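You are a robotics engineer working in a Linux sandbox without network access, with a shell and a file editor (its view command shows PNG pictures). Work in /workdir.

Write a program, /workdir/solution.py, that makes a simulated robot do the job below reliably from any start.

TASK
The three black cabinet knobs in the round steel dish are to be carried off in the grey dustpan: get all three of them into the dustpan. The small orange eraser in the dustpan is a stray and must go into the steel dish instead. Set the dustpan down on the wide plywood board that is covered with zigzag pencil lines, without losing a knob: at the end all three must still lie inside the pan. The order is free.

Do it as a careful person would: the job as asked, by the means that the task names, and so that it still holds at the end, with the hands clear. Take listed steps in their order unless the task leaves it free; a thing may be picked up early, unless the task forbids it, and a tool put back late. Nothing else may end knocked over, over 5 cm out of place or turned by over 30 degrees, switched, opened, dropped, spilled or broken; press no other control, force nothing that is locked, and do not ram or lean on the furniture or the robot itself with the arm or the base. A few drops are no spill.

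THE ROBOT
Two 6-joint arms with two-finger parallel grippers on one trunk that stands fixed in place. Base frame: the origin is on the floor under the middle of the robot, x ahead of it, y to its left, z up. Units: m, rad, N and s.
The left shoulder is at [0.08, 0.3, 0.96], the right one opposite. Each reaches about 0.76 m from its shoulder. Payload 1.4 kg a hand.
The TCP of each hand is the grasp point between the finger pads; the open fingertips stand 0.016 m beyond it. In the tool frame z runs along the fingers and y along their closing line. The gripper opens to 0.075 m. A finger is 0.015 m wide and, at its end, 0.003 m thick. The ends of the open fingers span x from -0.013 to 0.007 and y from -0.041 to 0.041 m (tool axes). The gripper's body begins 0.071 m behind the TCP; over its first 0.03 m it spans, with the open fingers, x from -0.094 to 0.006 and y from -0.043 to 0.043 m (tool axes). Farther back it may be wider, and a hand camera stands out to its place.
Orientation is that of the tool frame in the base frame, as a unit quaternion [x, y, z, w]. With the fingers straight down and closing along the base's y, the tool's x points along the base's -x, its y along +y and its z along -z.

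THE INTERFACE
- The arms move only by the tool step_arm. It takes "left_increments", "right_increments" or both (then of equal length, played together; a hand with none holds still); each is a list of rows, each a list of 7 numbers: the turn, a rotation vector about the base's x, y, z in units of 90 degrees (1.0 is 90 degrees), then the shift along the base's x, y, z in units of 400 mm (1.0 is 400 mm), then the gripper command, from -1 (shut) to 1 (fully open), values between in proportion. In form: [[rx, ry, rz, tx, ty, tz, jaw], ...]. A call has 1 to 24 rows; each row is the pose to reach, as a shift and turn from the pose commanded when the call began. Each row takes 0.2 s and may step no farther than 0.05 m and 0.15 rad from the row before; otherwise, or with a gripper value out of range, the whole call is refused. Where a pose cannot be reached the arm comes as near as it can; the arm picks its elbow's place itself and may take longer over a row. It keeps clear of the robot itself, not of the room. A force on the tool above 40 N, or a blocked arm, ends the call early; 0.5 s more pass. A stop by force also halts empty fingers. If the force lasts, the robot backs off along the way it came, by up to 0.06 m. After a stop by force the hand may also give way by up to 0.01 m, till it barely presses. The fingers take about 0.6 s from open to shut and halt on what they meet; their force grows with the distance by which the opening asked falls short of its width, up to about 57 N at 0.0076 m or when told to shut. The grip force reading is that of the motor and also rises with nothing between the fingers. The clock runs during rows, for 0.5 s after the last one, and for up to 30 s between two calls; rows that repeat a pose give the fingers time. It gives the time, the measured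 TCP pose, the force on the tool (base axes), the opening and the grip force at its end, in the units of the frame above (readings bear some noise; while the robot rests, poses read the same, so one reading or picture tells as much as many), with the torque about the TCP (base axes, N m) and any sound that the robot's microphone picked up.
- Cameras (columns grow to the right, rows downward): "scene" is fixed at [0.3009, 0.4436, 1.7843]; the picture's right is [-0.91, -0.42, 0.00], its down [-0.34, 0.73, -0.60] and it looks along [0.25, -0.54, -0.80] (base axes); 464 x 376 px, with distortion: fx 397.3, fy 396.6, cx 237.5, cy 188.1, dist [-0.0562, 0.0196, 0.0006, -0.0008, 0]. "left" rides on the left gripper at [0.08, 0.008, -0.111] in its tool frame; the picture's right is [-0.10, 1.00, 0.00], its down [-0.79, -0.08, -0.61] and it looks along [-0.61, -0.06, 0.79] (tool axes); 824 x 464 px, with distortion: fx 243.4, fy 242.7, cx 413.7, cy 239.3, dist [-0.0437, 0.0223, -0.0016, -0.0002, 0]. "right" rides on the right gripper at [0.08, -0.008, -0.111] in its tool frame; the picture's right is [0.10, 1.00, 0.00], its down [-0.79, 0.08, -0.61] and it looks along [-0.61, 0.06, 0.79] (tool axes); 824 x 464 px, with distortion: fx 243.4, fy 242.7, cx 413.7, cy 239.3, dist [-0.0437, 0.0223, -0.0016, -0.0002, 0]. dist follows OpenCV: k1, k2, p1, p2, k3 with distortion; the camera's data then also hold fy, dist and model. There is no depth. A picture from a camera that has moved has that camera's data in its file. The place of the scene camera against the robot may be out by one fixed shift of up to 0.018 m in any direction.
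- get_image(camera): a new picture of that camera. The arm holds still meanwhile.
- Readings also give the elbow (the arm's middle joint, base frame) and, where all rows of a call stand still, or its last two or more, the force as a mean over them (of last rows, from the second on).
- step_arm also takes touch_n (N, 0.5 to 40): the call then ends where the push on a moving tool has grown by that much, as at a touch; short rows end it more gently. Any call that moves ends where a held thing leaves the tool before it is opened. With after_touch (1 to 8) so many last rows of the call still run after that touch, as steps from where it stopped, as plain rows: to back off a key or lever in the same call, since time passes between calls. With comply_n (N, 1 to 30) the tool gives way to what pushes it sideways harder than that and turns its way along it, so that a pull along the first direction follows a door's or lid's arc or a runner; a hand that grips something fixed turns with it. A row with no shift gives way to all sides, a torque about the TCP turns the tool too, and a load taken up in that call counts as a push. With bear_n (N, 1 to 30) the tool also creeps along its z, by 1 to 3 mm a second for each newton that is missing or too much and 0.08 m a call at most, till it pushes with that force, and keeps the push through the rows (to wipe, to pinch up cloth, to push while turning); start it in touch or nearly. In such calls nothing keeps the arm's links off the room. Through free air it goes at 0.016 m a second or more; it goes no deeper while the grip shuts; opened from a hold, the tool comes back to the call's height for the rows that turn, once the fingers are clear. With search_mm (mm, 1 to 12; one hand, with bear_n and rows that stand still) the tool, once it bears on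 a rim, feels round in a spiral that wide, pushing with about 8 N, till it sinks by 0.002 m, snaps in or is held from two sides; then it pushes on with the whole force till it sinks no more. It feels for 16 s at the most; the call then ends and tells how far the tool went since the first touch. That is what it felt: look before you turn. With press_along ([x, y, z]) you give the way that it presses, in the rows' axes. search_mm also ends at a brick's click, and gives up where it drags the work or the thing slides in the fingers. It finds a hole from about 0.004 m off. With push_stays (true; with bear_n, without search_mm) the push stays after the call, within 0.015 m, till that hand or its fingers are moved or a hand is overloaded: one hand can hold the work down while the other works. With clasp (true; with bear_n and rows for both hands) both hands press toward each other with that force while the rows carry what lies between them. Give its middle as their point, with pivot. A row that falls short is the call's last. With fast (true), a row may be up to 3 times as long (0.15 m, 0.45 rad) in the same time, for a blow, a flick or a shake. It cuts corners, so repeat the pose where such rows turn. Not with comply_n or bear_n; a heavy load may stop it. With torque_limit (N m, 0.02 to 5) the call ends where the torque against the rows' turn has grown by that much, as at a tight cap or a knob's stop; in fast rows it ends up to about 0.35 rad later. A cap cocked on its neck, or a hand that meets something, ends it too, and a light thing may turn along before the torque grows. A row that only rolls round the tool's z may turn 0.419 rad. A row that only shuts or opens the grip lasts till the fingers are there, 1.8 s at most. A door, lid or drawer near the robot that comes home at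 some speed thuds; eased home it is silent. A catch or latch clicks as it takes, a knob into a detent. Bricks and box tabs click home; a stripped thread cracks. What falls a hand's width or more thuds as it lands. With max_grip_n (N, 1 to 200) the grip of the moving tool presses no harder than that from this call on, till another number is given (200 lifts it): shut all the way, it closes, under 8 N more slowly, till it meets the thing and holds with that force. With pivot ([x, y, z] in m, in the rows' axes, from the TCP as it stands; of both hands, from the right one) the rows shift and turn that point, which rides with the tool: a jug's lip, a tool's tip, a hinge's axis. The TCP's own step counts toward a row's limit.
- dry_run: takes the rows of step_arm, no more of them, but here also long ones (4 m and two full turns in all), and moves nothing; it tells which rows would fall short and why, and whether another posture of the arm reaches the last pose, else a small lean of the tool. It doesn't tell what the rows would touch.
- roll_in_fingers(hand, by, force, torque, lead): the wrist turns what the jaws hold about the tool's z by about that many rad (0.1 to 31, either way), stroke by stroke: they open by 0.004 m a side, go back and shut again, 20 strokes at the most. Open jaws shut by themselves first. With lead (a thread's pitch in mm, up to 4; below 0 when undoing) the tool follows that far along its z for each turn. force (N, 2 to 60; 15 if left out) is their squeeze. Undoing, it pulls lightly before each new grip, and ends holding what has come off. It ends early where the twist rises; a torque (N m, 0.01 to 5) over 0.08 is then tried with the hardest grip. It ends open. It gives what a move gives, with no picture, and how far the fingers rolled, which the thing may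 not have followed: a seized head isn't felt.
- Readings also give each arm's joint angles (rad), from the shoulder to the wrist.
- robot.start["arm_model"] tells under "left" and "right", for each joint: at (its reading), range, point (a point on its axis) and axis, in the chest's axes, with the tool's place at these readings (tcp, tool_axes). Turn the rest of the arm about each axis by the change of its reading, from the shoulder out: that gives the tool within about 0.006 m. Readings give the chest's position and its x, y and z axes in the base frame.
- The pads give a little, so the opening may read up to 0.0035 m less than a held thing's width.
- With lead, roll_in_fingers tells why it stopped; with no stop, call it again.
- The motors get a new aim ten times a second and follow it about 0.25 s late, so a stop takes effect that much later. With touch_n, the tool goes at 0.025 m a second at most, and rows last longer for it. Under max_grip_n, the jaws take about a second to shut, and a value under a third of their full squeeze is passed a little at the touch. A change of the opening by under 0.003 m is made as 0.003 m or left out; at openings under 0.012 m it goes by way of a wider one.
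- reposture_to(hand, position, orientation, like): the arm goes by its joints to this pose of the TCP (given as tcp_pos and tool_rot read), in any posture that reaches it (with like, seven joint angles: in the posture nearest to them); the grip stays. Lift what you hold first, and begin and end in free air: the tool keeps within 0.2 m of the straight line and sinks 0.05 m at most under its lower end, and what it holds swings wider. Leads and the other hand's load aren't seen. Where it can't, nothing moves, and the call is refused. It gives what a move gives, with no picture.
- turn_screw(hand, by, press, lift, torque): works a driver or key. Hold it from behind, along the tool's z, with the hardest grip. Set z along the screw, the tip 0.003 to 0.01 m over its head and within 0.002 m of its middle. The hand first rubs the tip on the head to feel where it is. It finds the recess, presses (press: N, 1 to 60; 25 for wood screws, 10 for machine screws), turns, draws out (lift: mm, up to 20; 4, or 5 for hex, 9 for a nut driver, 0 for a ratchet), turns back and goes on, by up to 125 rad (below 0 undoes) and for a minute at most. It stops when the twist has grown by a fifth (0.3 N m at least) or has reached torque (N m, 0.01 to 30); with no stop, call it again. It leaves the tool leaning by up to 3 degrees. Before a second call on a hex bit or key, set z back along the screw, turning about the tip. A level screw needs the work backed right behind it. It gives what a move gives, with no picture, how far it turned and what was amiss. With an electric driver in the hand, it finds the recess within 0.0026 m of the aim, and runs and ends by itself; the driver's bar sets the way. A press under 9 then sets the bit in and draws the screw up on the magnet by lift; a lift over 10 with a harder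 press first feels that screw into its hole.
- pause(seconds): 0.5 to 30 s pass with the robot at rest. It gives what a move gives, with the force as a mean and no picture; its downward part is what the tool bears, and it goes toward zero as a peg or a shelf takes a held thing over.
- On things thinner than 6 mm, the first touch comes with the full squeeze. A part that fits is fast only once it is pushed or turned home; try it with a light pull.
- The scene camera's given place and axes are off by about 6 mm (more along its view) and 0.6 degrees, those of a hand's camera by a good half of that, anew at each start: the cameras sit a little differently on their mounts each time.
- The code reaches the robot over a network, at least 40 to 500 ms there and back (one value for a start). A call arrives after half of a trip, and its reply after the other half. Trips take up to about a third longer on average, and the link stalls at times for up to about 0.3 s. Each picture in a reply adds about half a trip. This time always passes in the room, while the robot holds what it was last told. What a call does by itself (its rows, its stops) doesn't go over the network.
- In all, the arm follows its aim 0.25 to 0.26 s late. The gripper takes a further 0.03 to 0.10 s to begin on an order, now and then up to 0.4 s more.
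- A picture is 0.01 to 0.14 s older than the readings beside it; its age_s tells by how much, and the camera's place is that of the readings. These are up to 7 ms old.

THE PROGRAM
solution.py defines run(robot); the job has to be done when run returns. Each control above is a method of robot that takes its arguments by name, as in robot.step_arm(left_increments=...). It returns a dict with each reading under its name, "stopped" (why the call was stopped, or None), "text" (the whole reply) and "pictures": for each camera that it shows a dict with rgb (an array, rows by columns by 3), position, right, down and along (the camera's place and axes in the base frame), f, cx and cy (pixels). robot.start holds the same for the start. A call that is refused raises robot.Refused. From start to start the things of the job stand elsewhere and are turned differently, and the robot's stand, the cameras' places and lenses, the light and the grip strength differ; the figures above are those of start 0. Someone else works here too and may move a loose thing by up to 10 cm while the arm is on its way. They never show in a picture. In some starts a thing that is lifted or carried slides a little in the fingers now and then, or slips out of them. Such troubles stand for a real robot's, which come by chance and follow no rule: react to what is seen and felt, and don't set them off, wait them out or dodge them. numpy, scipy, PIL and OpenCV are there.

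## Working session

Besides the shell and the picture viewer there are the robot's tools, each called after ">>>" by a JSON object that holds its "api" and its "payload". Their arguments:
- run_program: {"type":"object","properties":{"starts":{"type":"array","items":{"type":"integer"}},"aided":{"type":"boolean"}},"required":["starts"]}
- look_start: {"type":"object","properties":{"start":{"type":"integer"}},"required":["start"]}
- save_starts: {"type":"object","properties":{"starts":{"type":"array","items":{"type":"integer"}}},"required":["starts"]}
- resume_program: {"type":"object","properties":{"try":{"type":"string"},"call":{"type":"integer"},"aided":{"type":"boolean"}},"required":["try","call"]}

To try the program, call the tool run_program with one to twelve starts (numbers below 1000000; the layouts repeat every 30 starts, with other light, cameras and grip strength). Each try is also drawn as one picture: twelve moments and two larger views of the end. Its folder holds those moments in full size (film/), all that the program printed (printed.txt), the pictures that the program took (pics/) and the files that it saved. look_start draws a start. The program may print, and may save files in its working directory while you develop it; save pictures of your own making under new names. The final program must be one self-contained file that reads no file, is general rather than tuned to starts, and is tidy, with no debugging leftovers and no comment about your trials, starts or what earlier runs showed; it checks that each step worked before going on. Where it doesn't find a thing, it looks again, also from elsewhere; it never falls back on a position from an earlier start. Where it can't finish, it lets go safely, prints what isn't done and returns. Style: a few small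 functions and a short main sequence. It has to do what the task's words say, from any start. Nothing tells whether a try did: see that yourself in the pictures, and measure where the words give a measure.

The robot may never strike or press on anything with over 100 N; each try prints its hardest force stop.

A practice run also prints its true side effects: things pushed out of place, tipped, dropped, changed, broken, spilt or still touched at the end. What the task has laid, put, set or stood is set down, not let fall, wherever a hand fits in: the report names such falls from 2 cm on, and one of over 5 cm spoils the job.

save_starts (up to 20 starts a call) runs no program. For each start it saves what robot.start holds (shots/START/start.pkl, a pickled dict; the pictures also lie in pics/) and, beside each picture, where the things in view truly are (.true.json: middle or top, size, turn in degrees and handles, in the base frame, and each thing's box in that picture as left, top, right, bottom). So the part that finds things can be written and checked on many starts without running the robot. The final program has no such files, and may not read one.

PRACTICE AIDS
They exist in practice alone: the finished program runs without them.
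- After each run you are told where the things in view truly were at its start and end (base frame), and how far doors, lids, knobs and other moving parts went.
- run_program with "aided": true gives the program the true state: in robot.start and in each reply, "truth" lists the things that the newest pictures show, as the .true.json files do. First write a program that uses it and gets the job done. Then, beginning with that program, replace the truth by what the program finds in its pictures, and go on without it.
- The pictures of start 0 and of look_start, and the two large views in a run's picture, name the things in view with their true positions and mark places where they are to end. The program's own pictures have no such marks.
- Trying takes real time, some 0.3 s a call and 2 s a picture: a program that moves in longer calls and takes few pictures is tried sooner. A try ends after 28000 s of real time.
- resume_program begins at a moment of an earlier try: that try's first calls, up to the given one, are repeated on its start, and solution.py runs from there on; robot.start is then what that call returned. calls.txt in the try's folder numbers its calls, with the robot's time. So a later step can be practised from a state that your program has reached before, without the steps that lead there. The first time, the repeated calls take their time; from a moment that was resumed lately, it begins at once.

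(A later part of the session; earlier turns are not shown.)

>>> {"api": "run_program", "payload": {"starts": [1,5,7,8,10,14,21,22], "aided": true}}

```text
start 1: the program ran to its end; ended at 179 s after 157 calls; force stops 0; side effects: none; picture: runs/006_start1/film.png
truly, at the start (base frame, m): cabinet knob middle [0.54, 0.215, 0.926], turned 0.0 degrees; dustpan middle [0.598, -0.02, 0.932], turned -180.0 degrees; cabinet knob middle [0.54, 0.165, 0.926], turned 0.0 degrees; eraser middle [0.6, 0.05, 0.909], turned 0.0 degrees; steel parts dish middle [0.565, 0.19, 0.921], turned 0.0 degrees; cabinet knob middle [0.59, 0.19, 0.926], turned 0.0 degrees; dustpan top [0.56, -0.02, 0.905], turned -180.0 degrees; penciled shelf panel middle [0.583, -0.418, 0.909], turned 95.0 degrees; second nail middle [0.798, -0.184, 0.958], slid to 0.0 (shut 0.0, open 0.026); trim strip middle [0.795, -0.124, 0.941], turned -87.0 degrees; first cleat screw middle [0.825, 0.223, 0.945], slid to 0.0 (shut 0.0, open 0.024); cleat middle [0.819, 0.153, 0.927], turned -95.0 degrees; pine batten middle [0.807, -0.12, 0.919], turned -94.0 degrees
truly, at the end (base frame, m): cabinet knob middle [0.608, -0.462, 0.934], turned -37.0 degrees; dustpan middle [0.613, -0.427, 0.95], turned 163.0 degrees; cabinet knob middle [0.617, -0.404, 0.934], turned -35.0 degrees; eraser middle [0.573, 0.19, 0.92], turned -12.0 degrees; steel parts dish middle [0.565, 0.19, 0.921], turned 0.0 degrees; cabinet knob middle [0.562, -0.392, 0.934], turned -39.0 degrees; dustpan top [0.577, -0.416, 0.923], turned 163.0 degrees; penciled shelf panel middle [0.583, -0.418, 0.909], turned 95.0 degrees; vise jaw middle [0.526, 0.7, 0.961], slid to 0.05 (shut 0.0, open 0.08); trim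 strip middle [0.795, -0.124, 0.941], turned -87.0 degrees; cordless drill chuck middle [0.848, 0.46, 1.102], turned to 0.0 degrees (shut 0.0, open 360.0)
truly, parts that move: second nail slides from 0 (shut) to 26 (open) mm: 0 at the start, 0 to 0 on the way, 0 at the end; first cleat screw slides from 0 (shut) to 24 (open) mm: 0 at the start, 0 to 0 on the way, 0 at the end; second cleat screw slides from 0 (shut) to 24 (open) mm: 0 at the start, 0 to 0 on the way, 0 at the end; first nail slides from 0 (shut) to 26 (open) mm: 0 at the start, 0 to 0 on the way, 0 at the end; cordless drill chuck turns from 0 (shut) to 360 (open) degrees: 0 at the start, 0 to 0 on the way, 0 at the end; vise jaw slides from 0 (shut) to 80 (open) mm: 50 at the start, 50 to 50 on the way, 50 at the end
63 t3; knob [0.608, -0.458, 0.961] y-37 t3; knob [0.616, -0.401, 0.963] y-35 t3; knob [0.561, -0.389, 0.962] y-39 t3
   PIC carry 
162.3 r d [  0.  -0. -17.] at [ 0.5562 -0.5399  0.9471] [162.3  32.6 179. ] F [-6.6, 3.1, -6.0] T [-0.49, 0.07, -0.11] w 0.0027 50.1 q4 0.82  
163.3 r d [ 0.  1. -4.] at [ 0.558  -0.5392  0.9473] [162.8  33.2 179.9] F [7.3, -4.8, 1.6] T [-0.24, 0.35, 0.01] w 0.0027 50.3 q4 0.85  
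164.3 r d [-1.  1. -4.] at [ 0.5578 -0.5391  0.9475] [162.8  33.5 180. ] F [5.6, -3.1, 1.8] T [-0.28, 0.4, 0.0] w 0.0027 50.2 q4 0.87  
165.3 r d [-1.  1. -4.] at [ 0.5577 -0.539   0.9482] [ 162.9   34.3 -179.8] F [7.5, -5.6, 3.7] T [-0.16, 0.44, 0.04] w 0.0027 49.8 q4 0.91  
166.3 r d [-1.  0. -4.] at [ 0.5571 -0.5386  0.9467] [162.8  33.5 180. ] F [-3.3, 0.6, -2.9] T [-0.36, 0.06, -0.01] w 0.0027 50.5 q4 0.88  
167.3 r d [-0.  0. -4.] at [ 0.5571 -0.5383  0.946 ] [ 162.9   33.1 -179.9] F [-8.4, 4.9, -3.9] T [-0.41, 0.11, 0.01] w 0.0027 50.1 q4 0.86  
168.3 r d [-0. -0. -4.] at [ 0.5571 -0.5387  0.946 ] [ 162.9   33.1 -179.8] F [3.1, -1.4, 2.9] T [-0.19, 0.5, -0.05] w 0.0027 50.1 q4 0.86  
169.3 r d [-0.  0. -4.] at [ 0.5574 -0.5386  0.9456] [ 163.    33.5 -179.7] F [6.6, -4.1, 6.4] T [-0.28, 0.49, -0.08] w 0.0027 50.0 q4 0.88  
170.3 r d [-1.  0. -4.] at [ 0.5574 -0.5394  0.9452] [ 163.    33.6 -179.7] F [5.9, -3.4, 7.2] T [-0.27, 0.56, -0.05] w 0.0027 49.8 q4 0.89  
171.3 r d [-1.  1. -4.] at [ 0.5573 -0.5397  0.9447] [ 162.8   33.6 -179.7] F [-11.3, 6.0, -2.7] T [-0.46, 0.08, -0.06] w 0.0027 50.3 q4 0.89  
   lowered [ 0.7 -1.1  2.7] lost 0.018
   PIC set dustpan [0.613, -0.427, 0.95] y163 t0; knob [0.608, -0.462, 0.934] y-37 t1; knob [0.617, -0.404, 0.935] y-35 t1; knob [0.562, -0.393, 0.935] y-39 t1
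173.1 r d [0. 0. 0.] at [ 0.5601 -0.5335  0.9383] [162.1  33.3 177.8] F [4.1, -2.1, 3.1] T [-0.08, 0.09, 0.03] w 0.0337 0.0 q4 0.89  
174.3 r d [-20.   0.  50.] at [ 0.5423 -0.5287  0.9682] [161.3  31.3 176.6] F [4.7, -1.6, -1.2] T [-0.05, -0.01, -0.07] w 0.0337 0.0 q4 0.79  
175.3 r d [-2. -5. 20.] at [ 0.5394 -0.5325  0.9908] [162.2  33.5 177.6] F [-6.2, 4.7, -4.8] T [-0.01, -0.09, -0.06] w 0.0337 0.1 q4 0.78  
177.9 r d [-88. 201. 100.] at [ 0.4522 -0.3344  1.099 ] [180.   25.1 179.7] F [4.8, -0.9, 2.6] T [0.03, -0.06, 0.02] w 0.0745 0.2 q4 0.76  
   PIC end knob [0.608, -0.462, 0.934] y-37 t0; knob [0.617, -0.404, 0.934] y-35 t0; knob [0.562, -0.392, 0.934] y-39 t0
   PIC end 
   PIC over 
calib right [ 2.72  1.74 -1.88] [ 2.2 -3.1 -9.9] 0.80 210

start 5: the program ran to its end; ended at 184 s after 154 calls; force stops 0; side effects: none; picture: runs/006_start5/film.png
truly, at the start (base frame, m): cabinet knob middle [0.59, 0.315, 0.926], turned 0.0 degrees; dustpan middle [0.648, 0.08, 0.932], turned -180.0 degrees; cabinet knob middle [0.59, 0.265, 0.926], turned 0.0 degrees; eraser middle [0.65, 0.15, 0.909], turned 0.0 degrees; steel parts dish middle [0.615, 0.29, 0.921], turned 0.0 degrees; cabinet knob middle [0.64, 0.29, 0.926], turned 0.0 degrees; dustpan top [0.61, 0.08, 0.905], turned -180.0 degrees; penciled shelf panel middle [0.643, -0.218, 0.909], turned -85.0 degrees
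truly, at the end (base frame, m): cabinet knob middle [0.651, -0.259, 0.934], turned -43.0 degrees; dustpan middle [0.667, -0.223, 0.95], turned 164.0 degrees; cabinet knob middle [0.666, -0.21, 0.934], turned -32.0 degrees; eraser middle [0.624, 0.289, 0.92], turned -1.0 degrees; steel parts dish middle [0.615, 0.29, 0.921], turned 0.0 degrees; cabinet knob middle [0.612, -0.204, 0.934], turned -37.0 degrees; dustpan top [0.63, -0.213, 0.923], turned 164.0 degrees; penciled shelf panel middle [0.643, -0.218, 0.909], turned -85.0 degrees
truly, parts that move: second cleat screw slides from 0 (shut) to 24 (open) mm: 0 at the start, 0 to 0 on the way, 0 at the end; second nail slides from 0 (shut) to 26 (open) mm: 0 at the start, 0 to 0 on the way, 0 at the end; cordless drill chuck turns from 0 (shut) to 360 (open) degrees: 0 at the start, 0 to 0 on the way, 0 at the end; first cleat screw slides from 0 (shut) to 24 (open) mm: 0 at the start, 0 to 0 on the way, 0 at the end; first nail slides from 0 (shut) to 26 (open) mm: 0 at the start, 0 to 0 on the way, 0 at the end; cordless drill trigger slides from 0 (shut) to 8 (open) mm: -0 at the start, -0 to -0 on the way, -0 at the end
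0.958] y-32 t1; knob [0.643, -0.003, 0.957] y-21 t1; knob [0.588, -0.007, 0.957] y-26 t1
167.0 r d [ -6. -51.  -1.] at [ 0.6114 -0.1885  0.9678] [168.9  51.9 176.8] F [8.3, 3.9, -1.9] T [-0.43, 0.12, -0.06] w 0.0027 59.2 q4 1.41  
   PIC carry dustpan [0.642, -0.066, 0.974] y172 t1; knob [0.633, -0.104, 0.958] y-35 t1; knob [0.64, -0.053, 0.957] y-24 t1; knob [0.586, -0.055, 0.957] y-29 t1
169.3 r d [  1. -51.  -1.] at [ 0.6128 -0.2401  0.9688] [164.8  52.1 175.7] F [11.0, 3.0, -1.5] T [-0.43, 0.15, -0.08] w 0.0027 59.1 q4 1.49  
   PIC carry dustpan [0.65, -0.119, 0.977] y169 t1; knob [0.638, -0.156, 0.961] y-38 t1; knob [0.649, -0.106, 0.961] y-27 t1; knob [0.594, -0.104, 0.96] y-32 t1
171.7 r d [  0. -49.  -2.] at [ 0.6144 -0.288   0.9661] [163.4  51.9 177.1] F [7.2, 0.1, -1.1] T [-0.39, 0.1, -0.03] w 0.0027 59.1 q4 1.51  
   PIC carry dustpan [0.656, -0.168, 0.974] y166 t1; knob [0.643, -0.204, 0.958] y-41 t1; knob [0.655, -0.155, 0.958] y-30 t1; knob [0.601, -0.151, 0.957] y-34 t1
174.0 r d [  2. -50.   1.] at [ 0.6148 -0.3379  0.9659] [160.1  51.7 176.4] F [4.0, -1.2, -4.6] T [-0.41, 0.05, -0.02] w 0.0027 59.4 q4 1.52  
   PIC carry dustpan [0.662, -0.22, 0.973] y163 t2; knob [0.648, -0.256, 0.957] y-44 t2; knob [0.662, -0.207, 0.957] y-33 t2; knob [0.608, -0.2, 0.955] y-37 t2
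   PIC carry knob [0.608, -0.201, 0.955] y-37 t2
176.3 r d [  2.  -0. -16.] at [ 0.6178 -0.3402  0.9681] [161.5  52.8 178. ] F [0.2, 0.4, -0.9] T [-0.37, 0.14, -0.01] w 0.0027 58.8 q4 1.52  
   lowered [ 1.2 -1.6 27. ] lost 0.0183
   PIC set dustpan [0.664, -0.222, 0.974] y164 t4; knob [0.65, -0.259, 0.959] y-43 t3; knob [0.665, -0.21, 0.958] y-32 t3; knob [0.611, -0.204, 0.955] y-37 t3
178.1 r d [0. 0. 0.] at [ 0.6287 -0.3381  0.9782] [158.4  55.6 174.3] F [-0.2, 0.1, -2.5] T [-0.08, 0.14, -0.02] w 0.0335 0.2 q4 1.52  
179.3 r d [-20.   0.  50.] at [ 0.6156 -0.3385  1.0357] [157.1  57.1 172.8] F [4.2, 0.5, -1.4] T [-0.05, -0.06, -0.01] w 0.0335 0.0 q4 1.44  
180.4 r d [-7.  0. -7.] at [ 0.6091 -0.3375  1.0313] [157.5  56.  173.5] F [-2.1, -0.1, -2.3] T [-0.06, -0.08, 0.0] w 0.0335 0.0 q4 1.46  
182.7 r d [-154.    5.   63.] at [ 0.4417 -0.3257  1.0971] [-179.7   25.   179.6] F [-8.0, 0.2, -7.7] T [0.05, -0.06, 0.03] w 0.0749 0.0 q4 0.91  
   PIC end dustpan [0.667, -0.223, 0.95] y164 t0; knob [0.651, -0.259, 0.934] y-43 t0; knob [0.666, -0.21, 0.934] y-32 t0; knob [0.612, -0.204, 0.934] y-37 t0
   PIC end 
   PIC over 
calib right [2.35 2.32 1.95] [  1.1 -14.    0.9] 0.84 182

start 7: the program ran to its end; ended at 132 s after 148 calls; force stops 0; side effects: none; picture: runs/006_start7/film.png
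truly, at the start (base frame, m): cabinet knob middle [0.54, 0.265, 0.926], turned 0.0 degrees; dustpan middle [0.598, 0.03, 0.932], turned -180.0 degrees; cabinet knob middle [0.54, 0.215, 0.926], turned 0.0 degrees; eraser middle [0.6, 0.1, 0.909], turned 0.0 degrees; steel parts dish middle [0.565, 0.24, 0.921], turned 0.0 degrees; cabinet knob middle [0.59, 0.24, 0.926], turned 0.0 degrees; dustpan top [0.56, 0.03, 0.905], turned -180.0 degrees; penciled shelf panel middle [0.624, -0.357, 0.909], turned 162.0 degrees; second nail middle [0.798, -0.134, 0.958], slid to 0.0 (shut 0.0, open 0.026)
truly, at the end (base frame, m): cabinet knob middle [0.638, -0.403, 0.934], turned -46.0 degrees; dustpan middle [0.654, -0.367, 0.95], turned 160.0 degrees; cabinet knob middle [0.654, -0.355, 0.934], turned -36.0 degrees; eraser middle [0.574, 0.242, 0.92], turned -7.0 degrees; steel parts dish middle [0.565, 0.24, 0.921], turned 0.0 degrees; cabinet knob middle [0.6, -0.34, 0.934], turned -42.0 degrees; dustpan top [0.618, -0.354, 0.923], turned 160.0 degrees; penciled shelf panel middle [0.624, -0.357, 0.909], turned 162.0 degrees; vise handle middle [0.417, 0.75, 0.946], turned to -0.0 degrees (shut 0.0, open 360.0); vise jaw middle [0.526, 0.75, 0.961], slid to 0.05 (shut 0.0, open 0.08)
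truly, parts that move: second nail slides from 0 (shut) to 26 (open) mm: 0 at the start, 0 to 0 on the way, 0 at the end; second cleat screw slides from 0 (shut) to 24 (open) mm: 0 at the start, 0 to 0 on the way, 0 at the end; first cleat screw slides from 0 (shut) to 24 (open) mm: 0 at the start, 0 to 0 on the way, 0 at the end; first nail slides from 0 (shut) to 26 (open) mm: 0 at the start, 0 to 0 on the way, 0 at the end; cordless drill chuck turns from 0 (shut) to 360 (open) degrees: 0 at the start, 0 to 0 on the way, 0 at the end; cordless drill trigger slides from 0 (shut) to 8 (open) mm: -0 at the start, -0 to -0 on the way, -0 at the end; cordless drill direction switch slides from -4 (shut) to 4 (open) mm: 4 at the start, 4 to 4 on the way, 4 at the end; vise handle turns from 0 (shut) to 360 (open) degrees: -0 at the start, -0 to -0 on the way, -0 at the end
0.03, -0.09] w 0.0028 53.8 q4 1.35  
   PIC carry dustpan [0.632, -0.3, 0.98] y163 t4; knob [0.618, -0.336, 0.962] y-43 t4; knob [0.631, -0.286, 0.965] y-34 t4; knob [0.577, -0.274, 0.963] y-39 t4
120.2 r d [ 16. -65.  -2.] at [ 0.5996 -0.4784  0.9619] [161.4  38.2 177.6] F [-12.8, 5.8, -7.4] T [-0.55, 0.01, -0.09] w 0.0028 54.4 q4 1.08  
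   PIC carry dustpan [0.655, -0.366, 0.979] y160 t4; knob [0.639, -0.401, 0.96] y-45 t4; knob [0.655, -0.352, 0.963] y-36 t4; knob [0.601, -0.338, 0.963] y-42 t4
   PIC carry 
121.4 r d [ -2.   1. -18.] at [ 0.5968 -0.4777  0.9473] [162.5  37.1 179.5] F [-5.6, 1.5, -4.6] T [-0.39, 0.01, 0.01] w 0.0028 54.0 q4 1.12  
122.2 r d [ 1.  0. -8.] at [ 0.5982 -0.4778  0.9401] [162.9  37.2 179.9] F [-8.6, 2.6, -3.2] T [-0.32, 0.04, 0.0] w 0.0028 53.6 q4 1.14  
123.0 r d [-1.  0. -4.] at [ 0.5995 -0.4784  0.9401] [163.   37.6 180. ] F [3.0, -1.4, 1.1] T [-0.19, 0.47, 0.01] w 0.0028 53.9 q4 1.15  
123.8 r d [-2.  1. -4.] at [ 0.5996 -0.4783  0.94  ] [162.8  37.7 179.9] F [5.7, -3.2, 2.0] T [-0.22, 0.47, 0.09] w 0.0028 53.9 q4 1.15  
124.5 r d [-2.  1. -4.] at [ 0.5996 -0.4781  0.9398] [ 162.8   37.8 -180. ] F [3.6, -2.4, 1.7] T [-0.21, 0.44, 0.09] w 0.0028 54.2 q4 1.16  
125.3 r d [-2.  0. -4.] at [ 0.5995 -0.4782  0.9397] [ 162.8   37.8 -180. ] F [4.8, -2.5, 2.8] T [-0.22, 0.3, 0.08] w 0.0028 54.3 q4 1.16  
126.1 r d [-2.  1. -4.] at [ 0.599  -0.4781  0.9392] [ 162.9   37.8 -179.8] F [-2.0, -0.8, -0.2] T [-0.36, -0.06, 0.04] w 0.0028 53.3 q4 1.16  
   lowered [ 1.4 -0.5  4.5] lost 0.0191
   PIC set dustpan [0.654, -0.368, 0.953] y160 t2; knob [0.637, -0.404, 0.936] y-46 t2; knob [0.653, -0.355, 0.937] y-36 t2; knob [0.6, -0.34, 0.938] y-42 t2
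127.2 r d [0. 0. 0.] at [ 0.6004 -0.4735  0.9392] [161.7  37.8 177.9] F [-2.6, 0.4, -0.8] T [-0.12, 0.05, 0.0] w 0.0338 0.1 q4 1.16  
128.2 r d [-20.   0.  50.] at [ 0.5826 -0.47    0.9764] [161.4  36.6 177.6] F [-0.9, -0.2, -3.6] T [-0.04, -0.04, -0.01] w 0.0338 0.1 q4 1.09  
129.0 r d [-2. -3. 13.] at [ 0.5806 -0.4734  0.9896] [161.4  37.5 177.8] F [-6.2, 2.5, -3.9] T [-0.05, -0.1, -0.09] w 0.0338 0.1 q4 1.07  
131.2 r d [-128.  141.  102.] at [ 0.4473 -0.3331  1.0934] [178.7  23.9 178.8] F [0.5, -0.4, -2.5] T [0.0, -0.02, -0.02] w 0.0747 0.0 q4 0.94  
   PIC end dustpan [0.654, -0.367, 0.95] y160 t0; knob [0.638, -0.403, 0.934] y-46 t0; knob [0.654, -0.355, 0.934] y-36 t0; knob [0.6, -0.34, 0.934] y-42 t0
   PIC end 
   PIC over 
calib right [-0.1   6.07  1.31] [  5.5  -0.6 -11.1] 0.81 192

start 8: the program ran to its end; ended at 132 s after 154 calls; force stops 0; side effects: none; picture: runs/006_start8/film.png
truly, at the start (base frame, m): cabinet knob middle [0.54, 0.315, 0.926], turned 0.0 degrees; dustpan middle [0.598, 0.08, 0.932], turned -180.0 degrees; cabinet knob middle [0.54, 0.265, 0.926], turned 0.0 degrees; eraser middle [0.6, 0.15, 0.909], turned 0.0 degrees; steel parts dish middle [0.565, 0.29, 0.921], turned 0.0 degrees; cabinet knob middle [0.59, 0.29, 0.926], turned 0.0 degrees; dustpan top [0.56, 0.08, 0.905], turned -180.0 degrees; penciled shelf panel middle [0.58, -0.324, 0.909], turned -78.0 degrees; vise handle middle [0.417, 0.8, 0.946], turned to -0.0 degrees (shut 0.0, open 360.0); vise jaw middle [0.526, 0.8, 0.961], slid to 0.05 (shut 0.0, open 0.08)
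truly, at the end (base frame, m): cabinet knob middle [0.602, -0.369, 0.934], turned -46.0 degrees; dustpan middle [0.61, -0.338, 0.95], turned 163.0 degrees; cabinet knob middle [0.618, -0.322, 0.934], turned -34.0 degrees; eraser middle [0.571, 0.29, 0.92], turned -1.0 degrees; steel parts dish middle [0.565, 0.29, 0.921], turned 0.0 degrees; cabinet knob middle [0.553, -0.314, 0.934], turned -37.0 degrees; dustpan top [0.574, -0.327, 0.923], turned 163.0 degrees; penciled shelf panel middle [0.58, -0.324, 0.909], turned -78.0 degrees
truly, parts that move: vise handle turns from 0 (shut) to 360 (open) degrees: -0 at the start, -0 to -0 on the way, -0 at the end; vise jaw slides from 0 (shut) to 80 (open) mm: 50 at the start, 50 to 50 on the way, 50 at the end; second cleat screw slides from 0 (shut) to 24 (open) mm: 0 at the start, 0 to 0 on the way, 0 at the end; first nail slides from 0 (shut) to 26 (open) mm: 0 at the start, 0 to 0 on the way, 0 at the end; first cleat screw slides from 0 (shut) to 24 (open) mm: 0 at the start, 0 to 0 on the way, 0 at the end; second nail slides from 0 (shut) to 26 (open) mm: 0 at the start, 0 to 0 on the way, 0 at the end; cordless drill chuck turns from 0 (shut) to 360 (open) degrees: 0 at the start, 0 to 0 on the way, 0 at the end
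0.45, 0.11, -0.11] w 0.0026 57.8 q4 1.48  
   PIC carry dustpan [0.603, -0.267, 0.978] y165 t2; knob [0.597, -0.298, 0.961] y-43 t1; knob [0.611, -0.25, 0.962] y-32 t1; knob [0.546, -0.245, 0.961] y-35 t1
121.0 r d [  1. -69.  -0.] at [ 0.5541 -0.4443  0.9692] [160.8  44.2 177. ] F [-7.2, 2.7, -5.4] T [-0.48, 0.06, -0.06] w 0.0026 58.2 q4 1.40  
   PIC carry dustpan [0.609, -0.339, 0.984] y163 t2; knob [0.602, -0.37, 0.968] y-46 t2; knob [0.618, -0.323, 0.968] y-34 t2; knob [0.552, -0.315, 0.966] y-37 t2
   PIC carry 
122.2 r d [ -0.  -0. -22.] at [ 0.5545 -0.445   0.9513] [162.3  42.4 178.9] F [-7.8, 1.8, -5.8] T [-0.36, 0.02, 0.0] w 0.0026 57.4 q4 1.40  
122.9 r d [ -1.   1. -11.] at [ 0.5542 -0.4433  0.943 ] [162.6  42.2 179.6] F [-5.4, 0.9, -2.8] T [-0.27, 0.09, 0.09] w 0.0026 57.8 q4 1.43  
123.7 r d [-1. -1. -5.] at [ 0.5555 -0.4428  0.9415] [162.6  42.5 179.3] F [-4.8, 1.5, -0.3] T [-0.15, 0.27, 0.01] w 0.0026 58.3 q4 1.43  
124.4 r d [-2. -2. -4.] at [ 0.5552 -0.4425  0.9393] [162.2  42.4 179.3] F [0.3, -0.7, 0.0] T [0.06, 0.33, 0.09] w 0.0026 58.2 q4 1.44  
125.3 r d [-2. -2. -4.] at [ 0.555  -0.4423  0.9377] [162.3  42.2 179.1] F [-3.2, 0.4, 0.2] T [0.24, 0.3, 0.03] w 0.0026 57.8 q4 1.44  
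126.0 r d [-1. -2. -4.] at [ 0.5551 -0.4432  0.9365] [162.2  42.4 179.2] F [0.6, -0.2, 2.4] T [0.35, 0.42, 0.0] w 0.0026 57.4 q4 1.44  
126.8 r d [-1. -1. -4.] at [ 0.5551 -0.4435  0.9356] [162.3  42.4 179.2] F [2.3, -0.9, 3.0] T [0.41, 0.41, 0.04] w 0.0026 58.1 q4 1.45  
   lowered [1.4 1.1 1.1] lost 0.0059
   PIC set dustpan [0.61, -0.338, 0.95] y163 t0; knob [0.602, -0.369, 0.934] y-46 t0; knob [0.618, -0.322, 0.934] y-34 t0; knob [0.553, -0.314, 0.934] y-37 t0
128.7 r d [0. 0. 0.] at [ 0.5549 -0.443   0.9355] [161.9  42.3 178.8] F [0.1, 0.7, 0.7] T [0.01, -0.02, 0.01] w 0.0337 0.1 q4 1.45  
129.6 r d [-20.   0.  50.] at [ 0.5402 -0.4477  0.9763] [ 162.6   43.4 -179.8] F [1.5, 0.4, -2.4] T [-0.02, -0.09, -0.05] w 0.0337 0.1 q4 1.42  
130.4 r d [-5.  4.  9.] at [ 0.536  -0.445   0.9843] [162.7  42.7 179.6] F [5.4, -0.8, -1.0] T [-0.02, -0.03, -0.04] w 0.0337 0.1 q4 1.39  
132.2 r d [-83. 113. 108.] at [ 0.4558 -0.3387  1.0928] [ 179.1   26.1 -179.2] F [-9.4, 0.5, -7.7] T [-0.02, -0.06, -0.02] w 0.0749 0.1 q4 0.76  ['right hand out of reach, approached as far as the arm can: row 6 (row 6: joint 4 at its end (1 is at the shoulder); short by 0.01 m and 0.035 rad)']
   PIC end 
   PIC end 
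   PIC over 
calib right [-1.5  -1.73 -0.87] [ -5.9   2.3 -16. ] 0.77 173

start 10: the program ran to its end; ended at 146 s after 148 calls; force stops 0; side effects: none; picture: runs/006_start10/film.png
truly, at the start (base frame, m): cabinet knob middle [0.54, 0.215, 0.926], turned 0.0 degrees; dustpan middle [0.598, -0.02, 0.932], turned -180.0 degrees; cabinet knob middle [0.54, 0.165, 0.926], turned 0.0 degrees; eraser middle [0.6, 0.05, 0.909], turned 0.0 degrees; steel parts dish middle [0.565, 0.19, 0.921], turned 0.0 degrees; cabinet knob middle [0.59, 0.19, 0.926], turned 0.0 degrees; dustpan top [0.56, -0.02, 0.905], turned -180.0 degrees; penciled shelf panel middle [0.572, -0.438, 0.909], turned 85.0 degrees; second nail middle [0.798, -0.184, 0.958], slid to 0.0 (shut 0.0, open 0.026); vise jaw middle [0.526, 0.7, 0.961], slid to 0.05 (shut 0.0, open 0.08); trim strip middle [0.795, -0.124, 0.941], turned -87.0 degrees; first cleat screw middle [0.825, 0.223, 0.945], slid to 0.0 (shut 0.0, open 0.024); cleat middle [0.819, 0.153, 0.927], turned -95.0 degrees; pine batten middle [0.807, -0.12, 0.919], turned -94.0 degrees
truly, at the end (base frame, m): cabinet knob middle [0.591, -0.495, 0.934], turned -42.0 degrees; dustpan middle [0.597, -0.454, 0.95], turned 163.0 degrees; cabinet knob middle [0.602, -0.445, 0.934], turned -29.0 degrees; eraser middle [0.569, 0.192, 0.92], turned -12.0 degrees; steel parts dish middle [0.565, 0.19, 0.921], turned 0.0 degrees; cabinet knob middle [0.541, -0.431, 0.934], turned -39.0 degrees; dustpan top [0.561, -0.443, 0.923], turned 163.0 degrees; penciled shelf panel middle [0.572, -0.438, 0.909], turned 85.0 degrees; vise handle middle [0.417, 0.7, 0.946], turned to -0.0 degrees (shut 0.0, open 360.0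); vise jaw middle [0.526, 0.7, 0.961], slid to 0.05 (shut 0.0, open 0.08); trim strip middle [0.795, -0.124, 0.941], turned -87.0 degrees; cordless drill chuck middle [0.848, 0.46, 1.102], turned to 0.0 degrees (shut 0.0, open 360.0)
truly, parts that move: second nail slides from 0 (shut) to 26 (open) mm: 0 at the start, 0 to 0 on the way, 0 at the end; vise jaw slides from 0 (shut) to 80 (open) mm: 50 at the start, 50 to 50 on the way, 50 at the end; first cleat screw slides from 0 (shut) to 24 (open) mm: 0 at the start, 0 to 0 on the way, 0 at the end; second cleat screw slides from 0 (shut) to 24 (open) mm: 0 at the start, 0 to 0 on the way, 0 at the end; first nail slides from 0 (shut) to 26 (open) mm: 0 at the start, 0 to 0 on the way, 0 at the end; cordless drill chuck turns from 0 (shut) to 360 (open) degrees: 0 at the start, 0 to 0 on the way, 0 at the end; cordless drill trigger slides from 0 (shut) to 8 (open) mm: -0 at the start, -0 to -0 on the way, -0 at the end; cordless drill direction switch slides from -4 (shut) to 4 (open) mm: 4 at the start, 4 to 4 on the way, 4 at the end
9, -0.04] w 0.0029 52.2 q4 1.10  
   PIC carry dustpan [0.598, -0.308, 0.988] y168 t3; knob [0.596, -0.349, 0.971] y-36 t2; knob [0.603, -0.299, 0.972] y-24 t2; knob [0.541, -0.29, 0.97] y-33 t2
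131.1 r d [ -5. -71. -11.] at [ 0.5517 -0.489   0.9699] [163.9  34.2 177.3] F [-8.3, 5.1, -6.5] T [-0.47, 0.02, -0.05] w 0.0029 52.0 q4 0.94  
   PIC carry dustpan [0.599, -0.382, 0.976] y165 t1; knob [0.595, -0.423, 0.959] y-40 t1; knob [0.605, -0.373, 0.96] y-27 t1; knob [0.543, -0.36, 0.959] y-37 t1
133.2 r d [ -6. -69.  -0.] at [ 0.5473 -0.5587  0.9719] [161.6  34.  177.5] F [6.5, -3.2, -0.7] T [-0.41, 0.21, 0.02] w 0.0029 51.8 q4 0.57  
   PIC carry dustpan [0.598, -0.453, 0.976] y163 t1; knob [0.592, -0.495, 0.96] y-42 t1; knob [0.604, -0.445, 0.96] y-29 t1; knob [0.543, -0.43, 0.959] y-39 t1
   PIC carry 
134.7 r d [ -1.   0. -18.] at [ 0.5465 -0.5581  0.9479] [162.   32.7 178.3] F [7.9, -6.0, -0.5] T [-0.25, 0.14, 0.04] w 0.0029 51.4 q4 0.70  
135.5 r d [-1. -0. -4.] at [ 0.5452 -0.5565  0.9477] [162.1  33.  178.8] F [1.5, -3.0, -1.5] T [0.07, 0.17, 0.1] w 0.0027 52.0 q4 0.76  
136.4 r d [ 0. -2. -4.] at [ 0.5451 -0.5567  0.9475] [162.1  33.2 179. ] F [6.7, -4.1, 1.2] T [0.31, 0.39, 0.02] w 0.0027 51.6 q4 0.77  
137.3 r d [ 1. -2. -4.] at [ 0.5457 -0.5572  0.9466] [162.4  33.5 179.6] F [12.2, -7.0, 3.9] T [0.51, 0.44, 0.04] w 0.0029 52.2 q4 0.80  
138.2 r d [ 0. -1. -4.] at [ 0.5457 -0.5573  0.9462] [162.5  33.5 179.8] F [4.5, -3.6, 3.2] T [0.44, 0.27, 0.07] w 0.0029 52.2 q4 0.80  
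139.1 r d [ 0. -1. -4.] at [ 0.5471 -0.558   0.9462] [162.8  33.6 179.6] F [-1.5, 0.2, 0.7] T [0.39, 0.1, -0.03] w 0.0029 52.1 q4 0.78  
   lowered [1.5 0.6 2.3] lost 0.0183
   PIC set dustpan [0.597, -0.454, 0.95] y163 t0; knob [0.591, -0.495, 0.934] y-42 t0; knob [0.602, -0.445, 0.934] y-29 t0; knob [0.541, -0.431, 0.934] y-39 t0
140.8 r d [0. 0. 0.] at [ 0.5462 -0.5577  0.9428] [162.4  33.3 179.3] F [3.7, -1.9, 1.8] T [0.02, 0.03, 0.02] w 0.0338 0.0 q4 0.80  
141.8 r d [-20.   0.  50.] at [ 0.5365 -0.5591  0.9885] [ 164.3   34.2 -178.8] F [2.3, -0.7, -0.9] T [-0.03, -0.1, 0.03] w 0.0338 0.1 q4 0.63  
142.7 r d [-10.   1.   4.] at [ 0.5269 -0.561   0.9957] [ 162.9   33.8 -179.9] F [5.0, -2.5, 1.9] T [-0.07, 0.0, 0.0] w 0.0338 0.0 q4 0.62  
145.1 r d [-75. 229.  95.] at [ 0.4496 -0.3301  1.0902] [-179.4   24.4 -179.8] F [5.2, -0.3, 2.6] T [-0.01, -0.06, 0.06] w 0.0746 0.1 q4 0.81  
   PIC end 
   PIC end 
   PIC over 
calib right [ 0.51 -0.72  0.12] [ -2.2  -5.9 -11.9] 0.77 205

start 14: the program ran to its end; ended at 159 s after 150 calls; force stops 0; side effects: none; picture: runs/006_start14/film.png
truly, at the start (base frame, m): cabinet knob middle [0.54, 0.265, 0.926], turned 0.0 degrees; dustpan middle [0.598, 0.03, 0.932], turned -180.0 degrees; cabinet knob middle [0.54, 0.215, 0.926], turned 0.0 degrees; eraser middle [0.6, 0.1, 0.909], turned 0.0 degrees; steel parts dish middle [0.565, 0.24, 0.921], turned 0.0 degrees; cabinet knob middle [0.59, 0.24, 0.926], turned 0.0 degrees; dustpan top [0.56, 0.03, 0.905], turned -180.0 degrees; penciled shelf panel middle [0.631, -0.326, 0.909], turned -8.0 degrees; second nail middle [0.798, -0.134, 0.958], slid to 0.0 (shut 0.0, open 0.026)
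truly, at the end (base frame, m): cabinet knob middle [0.645, -0.381, 0.934], turned -44.0 degrees; dustpan middle [0.66, -0.347, 0.95], turned 163.0 degrees; cabinet knob middle [0.657, -0.333, 0.934], turned -36.0 degrees; eraser middle [0.567, 0.24, 0.92], turned -6.0 degrees; steel parts dish middle [0.565, 0.24, 0.921], turned 0.0 degrees; cabinet knob middle [0.602, -0.318, 0.934], turned -41.0 degrees; dustpan top [0.623, -0.336, 0.923], turned 163.0 degrees; penciled shelf panel middle [0.631, -0.326, 0.909], turned -8.0 degrees; vise handle middle [0.417, 0.75, 0.946], turned to -0.0 degrees (shut 0.0, open 360.0); vise jaw middle [0.526, 0.75, 0.961], slid to 0.05 (shut 0.0, open 0.08)
truly, parts that move: second nail slides from 0 (shut) to 26 (open) mm: 0 at the start, 0 to 0 on the way, 0 at the end; second cleat screw slides from 0 (shut) to 24 (open) mm: 0 at the start, 0 to 0 on the way, 0 at the end; first cleat screw slides from 0 (shut) to 24 (open) mm: 0 at the start, 0 to 0 on the way, 0 at the end; first nail slides from 0 (shut) to 26 (open) mm: 0 at the start, 0 to 0 on the way, 0 at the end; cordless drill chuck turns from 0 (shut) to 360 (open) degrees: 0 at the start, 0 to 0 on the way, 0 at the end; cordless drill trigger slides from 0 (shut) to 8 (open) mm: -0 at the start, -0 to -0 on the way, -0 at the end; vise handle turns from 0 (shut) to 360 (open) degrees: -0 at the start, -0 to -0 on the way, -0 at the end; vise jaw slides from 0 (shut) to 80 (open) mm: 50 at the start, 50 to 50 on the way, 50 at the end
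44 t4; knob [0.656, -0.333, 0.958] y-36 t4; knob [0.601, -0.317, 0.954] y-42 t4
   PIC carry 
144.3 r d [ -2.  -1. -17.] at [ 0.6055 -0.445   0.9541] [161.3  37.2 177.9] F [-8.2, 0.8, -6.0] T [-0.04, 0.15, 0.05] w 0.0027 52.3 q4 0.74  
145.2 r d [-1. -1. -8.] at [ 0.606  -0.4456  0.9482] [161.5  37.4 178.1] F [6.6, -3.0, 2.5] T [0.37, 0.39, -0.04] w 0.0027 51.9 q4 0.78  
146.1 r d [-1. -1. -4.] at [ 0.6063 -0.4447  0.9479] [162.1  37.4 178.9] F [3.5, -2.2, 0.9] T [0.44, 0.36, -0.06] w 0.0027 52.0 q4 0.78  
147.0 r d [-2. -2. -4.] at [ 0.6067 -0.4449  0.9439] [162.1  37.6 178.9] F [6.8, -4.5, 4.1] T [0.71, 0.28, 0.03] w 0.0027 51.8 q4 0.81  
147.9 r d [-2. -2. -4.] at [ 0.6071 -0.4449  0.9441] [162.3  37.8 179.4] F [-8.7, 0.2, -3.4] T [0.68, -0.11, 0.01] w 0.0027 51.4 q4 0.82  
148.9 r d [-2. -2. -4.] at [ 0.6074 -0.445   0.9446] [162.4  37.9 179.4] F [0.6, 0.0, 0.9] T [0.65, 0.03, -0.08] w 0.0027 52.0 q4 0.82  
149.8 r d [-3. -1. -4.] at [ 0.6071 -0.445   0.9443] [162.5  37.9 179.3] F [2.0, -0.4, 2.6] T [0.74, 0.03, -0.1] w 0.0027 51.6 q4 0.82  
151.0 r d [-2. -1. -4.] at [ 0.6077 -0.4454  0.9448] [162.7  37.9 179.7] F [-7.7, 3.0, -1.1] T [0.75, -0.19, -0.03] w 0.0027 52.6 q4 0.81  
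152.0 r d [-3. -1. -4.] at [ 0.6084 -0.4462  0.9445] [162.8  37.8 179.8] F [-8.2, 2.8, -1.3] T [0.67, -0.35, 0.03] w 0.0027 51.7 q4 0.80  
   lowered [3.8 0.4 2.9] lost 0.0206
   PIC set dustpan [0.66, -0.347, 0.951] y163 t1; knob [0.645, -0.381, 0.936] y-44 t1; knob [0.657, -0.333, 0.935] y-36 t1; knob [0.602, -0.318, 0.936] y-41 t1
153.5 r d [0. 0. 0.] at [ 0.6045 -0.4543  0.9443] [ 165.3   37.5 -176.2] F [-4.8, 1.1, -0.7] T [0.1, -0.16, 0.01] w 0.0338 0.1 q4 0.80  
154.7 r d [-20.   0.  50.] at [ 0.5829 -0.4517  0.9689] [ 166.2   34.1 -175.8] F [-1.1, 1.2, -2.2] T [0.06, -0.06, -0.04] w 0.0338 0.0 q4 0.70  
155.6 r d [ 1. -2. 25.] at [ 0.583  -0.4559  1.0014] [ 165.5   38.5 -175.7] F [-5.7, 2.7, -2.8] T [-0.06, -0.1, 0.0] w 0.0338 0.1 q4 0.72  
157.7 r d [-131.  123.   90.] at [ 0.4577 -0.3416  1.0899] [-179.9   25.7 -178.2] F [7.0, -1.7, 3.8] T [-0.01, -0.02, -0.03] w 0.0749 0.0 q4 0.76  ['right hand out of reach, approached as far as the arm can: row 7 (row 7: joint 4 at its end (1 is at the shoulder); short by 0.01 m and 0.017 rad)']
   PIC end dustpan [0.66, -0.347, 0.95] y163 t0; knob [0.645, -0.381, 0.934] y-44 t0; knob [0.657, -0.333, 0.934] y-36 t0; knob [0.602, -0.318, 0.934] y-41 t0
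   PIC end 
   PIC over 
calib right [ 1.05 -1.95  0.76] [ 3.2 -1.5 -4.8] 0.80 168

start 21: the program ran to its end; ended at 142 s after 155 calls; force stops 0; side effects: none; picture: runs/006_start21/film.png
truly, at the start (base frame, m): cabinet knob middle [0.59, 0.315, 0.926], turned 0.0 degrees; dustpan middle [0.648, 0.08, 0.932], turned -180.0 degrees; cabinet knob middle [0.59, 0.265, 0.926], turned 0.0 degrees; eraser middle [0.65, 0.15, 0.909], turned 0.0 degrees; steel parts dish middle [0.615, 0.29, 0.921], turned 0.0 degrees; cabinet knob middle [0.64, 0.29, 0.926], turned 0.0 degrees; dustpan top [0.61, 0.08, 0.905], turned -180.0 degrees; penciled shelf panel middle [0.669, -0.257, 0.909], turned -94.0 degrees
truly, at the end (base frame, m): cabinet knob middle [0.69, -0.305, 0.934], turned -45.0 degrees; dustpan middle [0.698, -0.269, 0.95], turned 163.0 degrees; cabinet knob middle [0.7, -0.255, 0.934], turned -33.0 degrees; eraser middle [0.603, 0.245, 0.92], turned -6.0 degrees; steel parts dish middle [0.599, 0.244, 0.921], turned 23.0 degrees; cabinet knob middle [0.647, -0.25, 0.934], turned -14.0 degrees; dustpan top [0.662, -0.258, 0.923], turned 163.0 degrees; penciled shelf panel middle [0.669, -0.257, 0.909], turned -94.0 degrees
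truly, parts that move: second cleat screw slides from 0 (shut) to 24 (open) mm: 0 at the start, 0 to 0 on the way, 0 at the end; second nail slides from 0 (shut) to 26 (open) mm: 0 at the start, 0 to 0 on the way, 0 at the end; cordless drill chuck turns from 0 (shut) to 360 (open) degrees: 0 at the start, 0 to 0 on the way, 0 at the end; first cleat screw slides from 0 (shut) to 24 (open) mm: 0 at the start, 0 to 0 on the way, 0 at the end; first nail slides from 0 (shut) to 26 (open) mm: 0 at the start, 0 to 0 on the way, 0 at the end
 d [ -0. -52.  -2.] at [ 0.6206 -0.2257  0.971 ] [168.9  49.7 176.8] F [8.1, 2.8, -2.3] T [-0.48, 0.11, -0.05] w 0.0028 55.0 q4 1.27  
   PIC carry dustpan [0.655, -0.108, 0.978] y171 t2; knob [0.653, -0.144, 0.962] y-36 t1; knob [0.656, -0.093, 0.963] y-25 t1; knob [0.602, -0.096, 0.962] y-6 t1
130.9 r d [  3. -51.  -0.] at [ 0.6225 -0.274   0.9713] [165.5  50.  176.2] F [12.1, 2.7, -1.2] T [-0.43, 0.21, -0.1] w 0.0028 54.9 q4 1.31  
   PIC carry dustpan [0.663, -0.158, 0.98] y168 t2; knob [0.659, -0.194, 0.963] y-39 t2; knob [0.664, -0.143, 0.964] y-28 t2; knob [0.61, -0.144, 0.963] y-8 t2
132.7 r d [  7. -53.  -1.] at [ 0.6278 -0.3256  0.9783] [162.6  50.7 175.8] F [-6.8, -0.3, -5.6] T [-0.38, 0.03, -0.04] w 0.0028 54.7 q4 1.29  
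   PIC carry dustpan [0.674, -0.212, 0.989] y166 t3; knob [0.669, -0.248, 0.972] y-42 t3; knob [0.676, -0.198, 0.974] y-30 t3; knob [0.622, -0.195, 0.972] y-11 t3
134.4 r d [ 15. -51.  -8.] at [ 0.6438 -0.3759  0.9736] [160.2  50.3 176.2] F [-6.3, 0.7, -5.8] T [-0.44, 0.07, -0.01] w 0.0028 55.2 q4 1.16  
   PIC carry dustpan [0.695, -0.265, 0.984] y163 t3; knob [0.688, -0.301, 0.967] y-44 t2; knob [0.698, -0.251, 0.969] y-33 t2; knob [0.644, -0.246, 0.967] y-14 t2
   PIC carry 
135.7 r d [ -1.  -1. -19.] at [ 0.6438 -0.3786  0.9621] [162.3  49.4 179.3] F [3.6, -0.1, -0.5] T [-0.33, 0.24, 0.01] w 0.0028 54.7 q4 1.15  
136.5 r d [ -1.   1. -11.] at [ 0.6415 -0.3791  0.9484] [ 163.    48.4 -179.8] F [-3.0, 0.3, -1.9] T [-0.39, 0.18, 0.05] w 0.0028 55.1 q4 1.18  
137.4 r d [ 1.  2. -4.] at [ 0.6456 -0.3768  0.9451] [162.2  49.6 179.1] F [-0.7, -0.2, -0.8] T [-0.2, 0.36, 0.06] w 0.0028 55.2 q4 1.21  
   lowered [2.9 0.7 0.4] lost 0
   PIC set dustpan [0.697, -0.269, 0.952] y163 t1; knob [0.69, -0.305, 0.936] y-45 t1; knob [0.7, -0.255, 0.937] y-33 t1; knob [0.646, -0.25, 0.936] y-14 t1
138.6 r d [0. 0. 0.] at [ 0.6563 -0.3759  0.955 ] [159.7  52.6 176.3] F [3.2, -0.5, -1.0] T [-0.02, 0.12, 0.02] w 0.0338 0.1 q4 1.21  
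139.6 r d [-20.   0.  50.] at [ 0.6412 -0.3749  1.0108] [158.9  53.8 175.1] F [6.6, -0.7, 0.1] T [-0.06, -0.06, -0.06] w 0.0338 0.1 q4 1.15  
141.5 r d [-187.   42.   83.] at [ 0.453  -0.3284  1.0964] [180.   24.9 179.7] F [0.6, 0.1, 0.1] T [-0.02, -0.04, -0.06] w 0.075 0.0 q4 0.81  
   PIC end dustpan [0.698, -0.269, 0.95] y163 t0; knob [0.69, -0.305, 0.934] y-45 t0; knob [0.7, -0.255, 0.934] y-33 t0; knob [0.647, -0.25, 0.934] y-14 t0
   PIC end 
   PIC over 
calib right [ 2.47  0.47 -1.97] [-3.1 -2.9 -3.1] 0.83 172

start 22: the program ran to its end; ended at 159 s after 150 calls; force stops 0; side effects: none; picture: runs/006_start22/film.png
truly, at the start (base frame, m): cabinet knob middle [0.54, 0.265, 0.926], turned 0.0 degrees; dustpan middle [0.598, 0.03, 0.932], turned -180.0 degrees; cabinet knob middle [0.54, 0.215, 0.926], turned 0.0 degrees; eraser middle [0.6, 0.1, 0.909], turned 0.0 degrees; steel parts dish middle [0.565, 0.24, 0.921], turned 0.0 degrees; cabinet knob middle [0.59, 0.24, 0.926], turned 0.0 degrees; dustpan top [0.56, 0.03, 0.905], turned -180.0 degrees; penciled shelf panel middle [0.635, -0.395, 0.909], turned -19.0 degrees; second nail middle [0.798, -0.134, 0.958], slid to 0.0 (shut 0.0, open 0.026)
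truly, at the end (base frame, m): cabinet knob middle [0.652, -0.44, 0.934], turned -44.0 degrees; dustpan middle [0.664, -0.402, 0.95], turned 163.0 degrees; cabinet knob middle [0.668, -0.391, 0.934], turned -35.0 degrees; eraser middle [0.577, 0.24, 0.92], turned -7.0 degrees; steel parts dish middle [0.565, 0.24, 0.921], turned 0.0 degrees; cabinet knob middle [0.611, -0.378, 0.934], turned -39.0 degrees; dustpan top [0.627, -0.391, 0.923], turned 163.0 degrees; penciled shelf panel middle [0.635, -0.395, 0.909], turned -19.0 degrees; vise jaw middle [0.526, 0.75, 0.961], slid to 0.05 (shut 0.0, open 0.08)
truly, parts that move: second nail slides from 0 (shut) to 26 (open) mm: 0 at the start, 0 to 0 on the way, 0 at the end; second cleat screw slides from 0 (shut) to 24 (open) mm: 0 at the start, 0 to 0 on the way, 0 at the end; first cleat screw slides from 0 (shut) to 24 (open) mm: 0 at the start, 0 to 0 on the way, 0 at the end; first nail slides from 0 (shut) to 26 (open) mm: 0 at the start, 0 to 0 on the way, 0 at the end; cordless drill chuck turns from 0 (shut) to 360 (open) degrees: 0 at the start, 0 to 0 on the way, 0 at the end; cordless drill trigger slides from 0 (shut) to 8 (open) mm: -0 at the start, -0 to -0 on the way, -0 at the end; vise jaw slides from 0 (shut) to 80 (open) mm: 50 at the start, 50 to 50 on the way, 50 at the end; top drawer slides from 0 (shut) to 315 (open) mm: 0 at the start, 0 to 0 on the way, 0 at the end
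 t4; knob [0.584, -0.304, 0.966] y-36 t4
143.5 r d [ 18. -72.  -1.] at [ 0.6085 -0.5161  0.9694] [160.7  42.2 177.3] F [-6.6, 3.3, -5.7] T [-0.51, 0.02, -0.11] w 0.0028 52.5 q4 0.83  
   PIC carry dustpan [0.662, -0.401, 0.981] y162 t4; knob [0.651, -0.438, 0.963] y-44 t4; knob [0.666, -0.389, 0.966] y-35 t4; knob [0.61, -0.376, 0.966] y-39 t4
   PIC carry 
145.2 r d [  0.   1. -17.] at [ 0.6072 -0.5164  0.9561] [162.9  41.3 179.5] F [4.6, -2.1, 0.4] T [-0.34, 0.15, 0.0] w 0.0028 52.2 q4 0.86  
146.2 r d [ 2.  1. -9.] at [ 0.6087 -0.5147  0.9484] [162.9  40.8 180. ] F [5.6, -2.7, 0.4] T [-0.33, 0.17, 0.02] w 0.0028 51.8 q4 0.87  
147.3 r d [-0. -1. -4.] at [ 0.6129 -0.517   0.9459] [ 162.9   41.9 -180. ] F [13.4, -5.4, 2.7] T [-0.17, 0.6, 0.07] w 0.0028 51.7 q4 0.90  
148.2 r d [-4.  1. -4.] at [ 0.6122 -0.5163  0.945 ] [ 162.9   42.3 -179.9] F [1.8, -0.3, -0.8] T [-0.35, 0.07, 0.06] w 0.0028 51.8 q4 0.93  
149.1 r d [-3.  1. -4.] at [ 0.6102 -0.5156  0.9452] [162.8  41.8 180. ] F [-8.4, 3.3, -5.0] T [-0.45, -0.13, 0.02] w 0.0028 52.2 q4 0.92  
150.0 r d [-1.  0. -4.] at [ 0.61   -0.5159  0.9455] [ 162.9   41.7 -179.8] F [0.5, -0.9, -0.4] T [-0.43, -0.06, 0.02] w 0.0028 52.0 q4 0.92  
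150.9 r d [-1.  0. -4.] at [ 0.6106 -0.5166  0.945 ] [ 162.8   41.9 -179.9] F [5.5, -2.5, 1.8] T [-0.39, -0.03, -0.02] w 0.0028 51.9 q4 0.92  
151.8 r d [-2.  1. -4.] at [ 0.6104 -0.5162  0.9445] [ 162.8   41.6 -180. ] F [-10.1, 4.2, -4.7] T [-0.45, -0.19, -0.02] w 0.0028 51.9 q4 0.91  
   lowered [ 1.8 -0.7  2.2] lost 0.0186
   PIC set dustpan [0.663, -0.403, 0.953] y163 t2; knob [0.652, -0.44, 0.936] y-44 t2; knob [0.668, -0.392, 0.937] y-35 t2; knob [0.611, -0.378, 0.938] y-39 t2
153.3 r d [0. 0. 0.] at [ 0.6096 -0.5113  0.9437] [161.3  41.  178. ] F [-6.7, 2.6, -2.0] T [-0.16, -0.03, 0.01] w 0.0337 0.1 q4 0.91  
154.5 r d [-20.   0.  50.] at [ 0.5897 -0.5077  0.977 ] [160.6  38.9 177. ] F [-5.3, 3.2, -4.5] T [-0.08, -0.07, -0.09] w 0.0337 0.1 q4 0.82  
155.4 r d [-0. -3. 16.] at [ 0.5894 -0.5104  0.9945] [161.3  40.8 177.5] F [-1.6, 1.7, -3.4] T [-0.04, -0.02, -0.06] w 0.0337 0.0 q4 0.81  
158.0 r d [-137.  178.   97.] at [ 0.4509 -0.3335  1.0964] [ 179.9   24.6 -179.6] F [-6.3, -0.3, -6.7] T [0.02, -0.09, 0.07] w 0.075 0.0 q4 0.79  
   PIC end dustpan [0.664, -0.402, 0.95] y163 t0; knob [0.652, -0.44, 0.934] y-44 t0; knob [0.668, -0.391, 0.934] y-35 t0; knob [0.611, -0.378, 0.934] y-39 t0
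   PIC end 
   PIC over 
calib right [-0.47  2.49  1.47] [ 0.8  2.8 -7.5] 0.75 202
```

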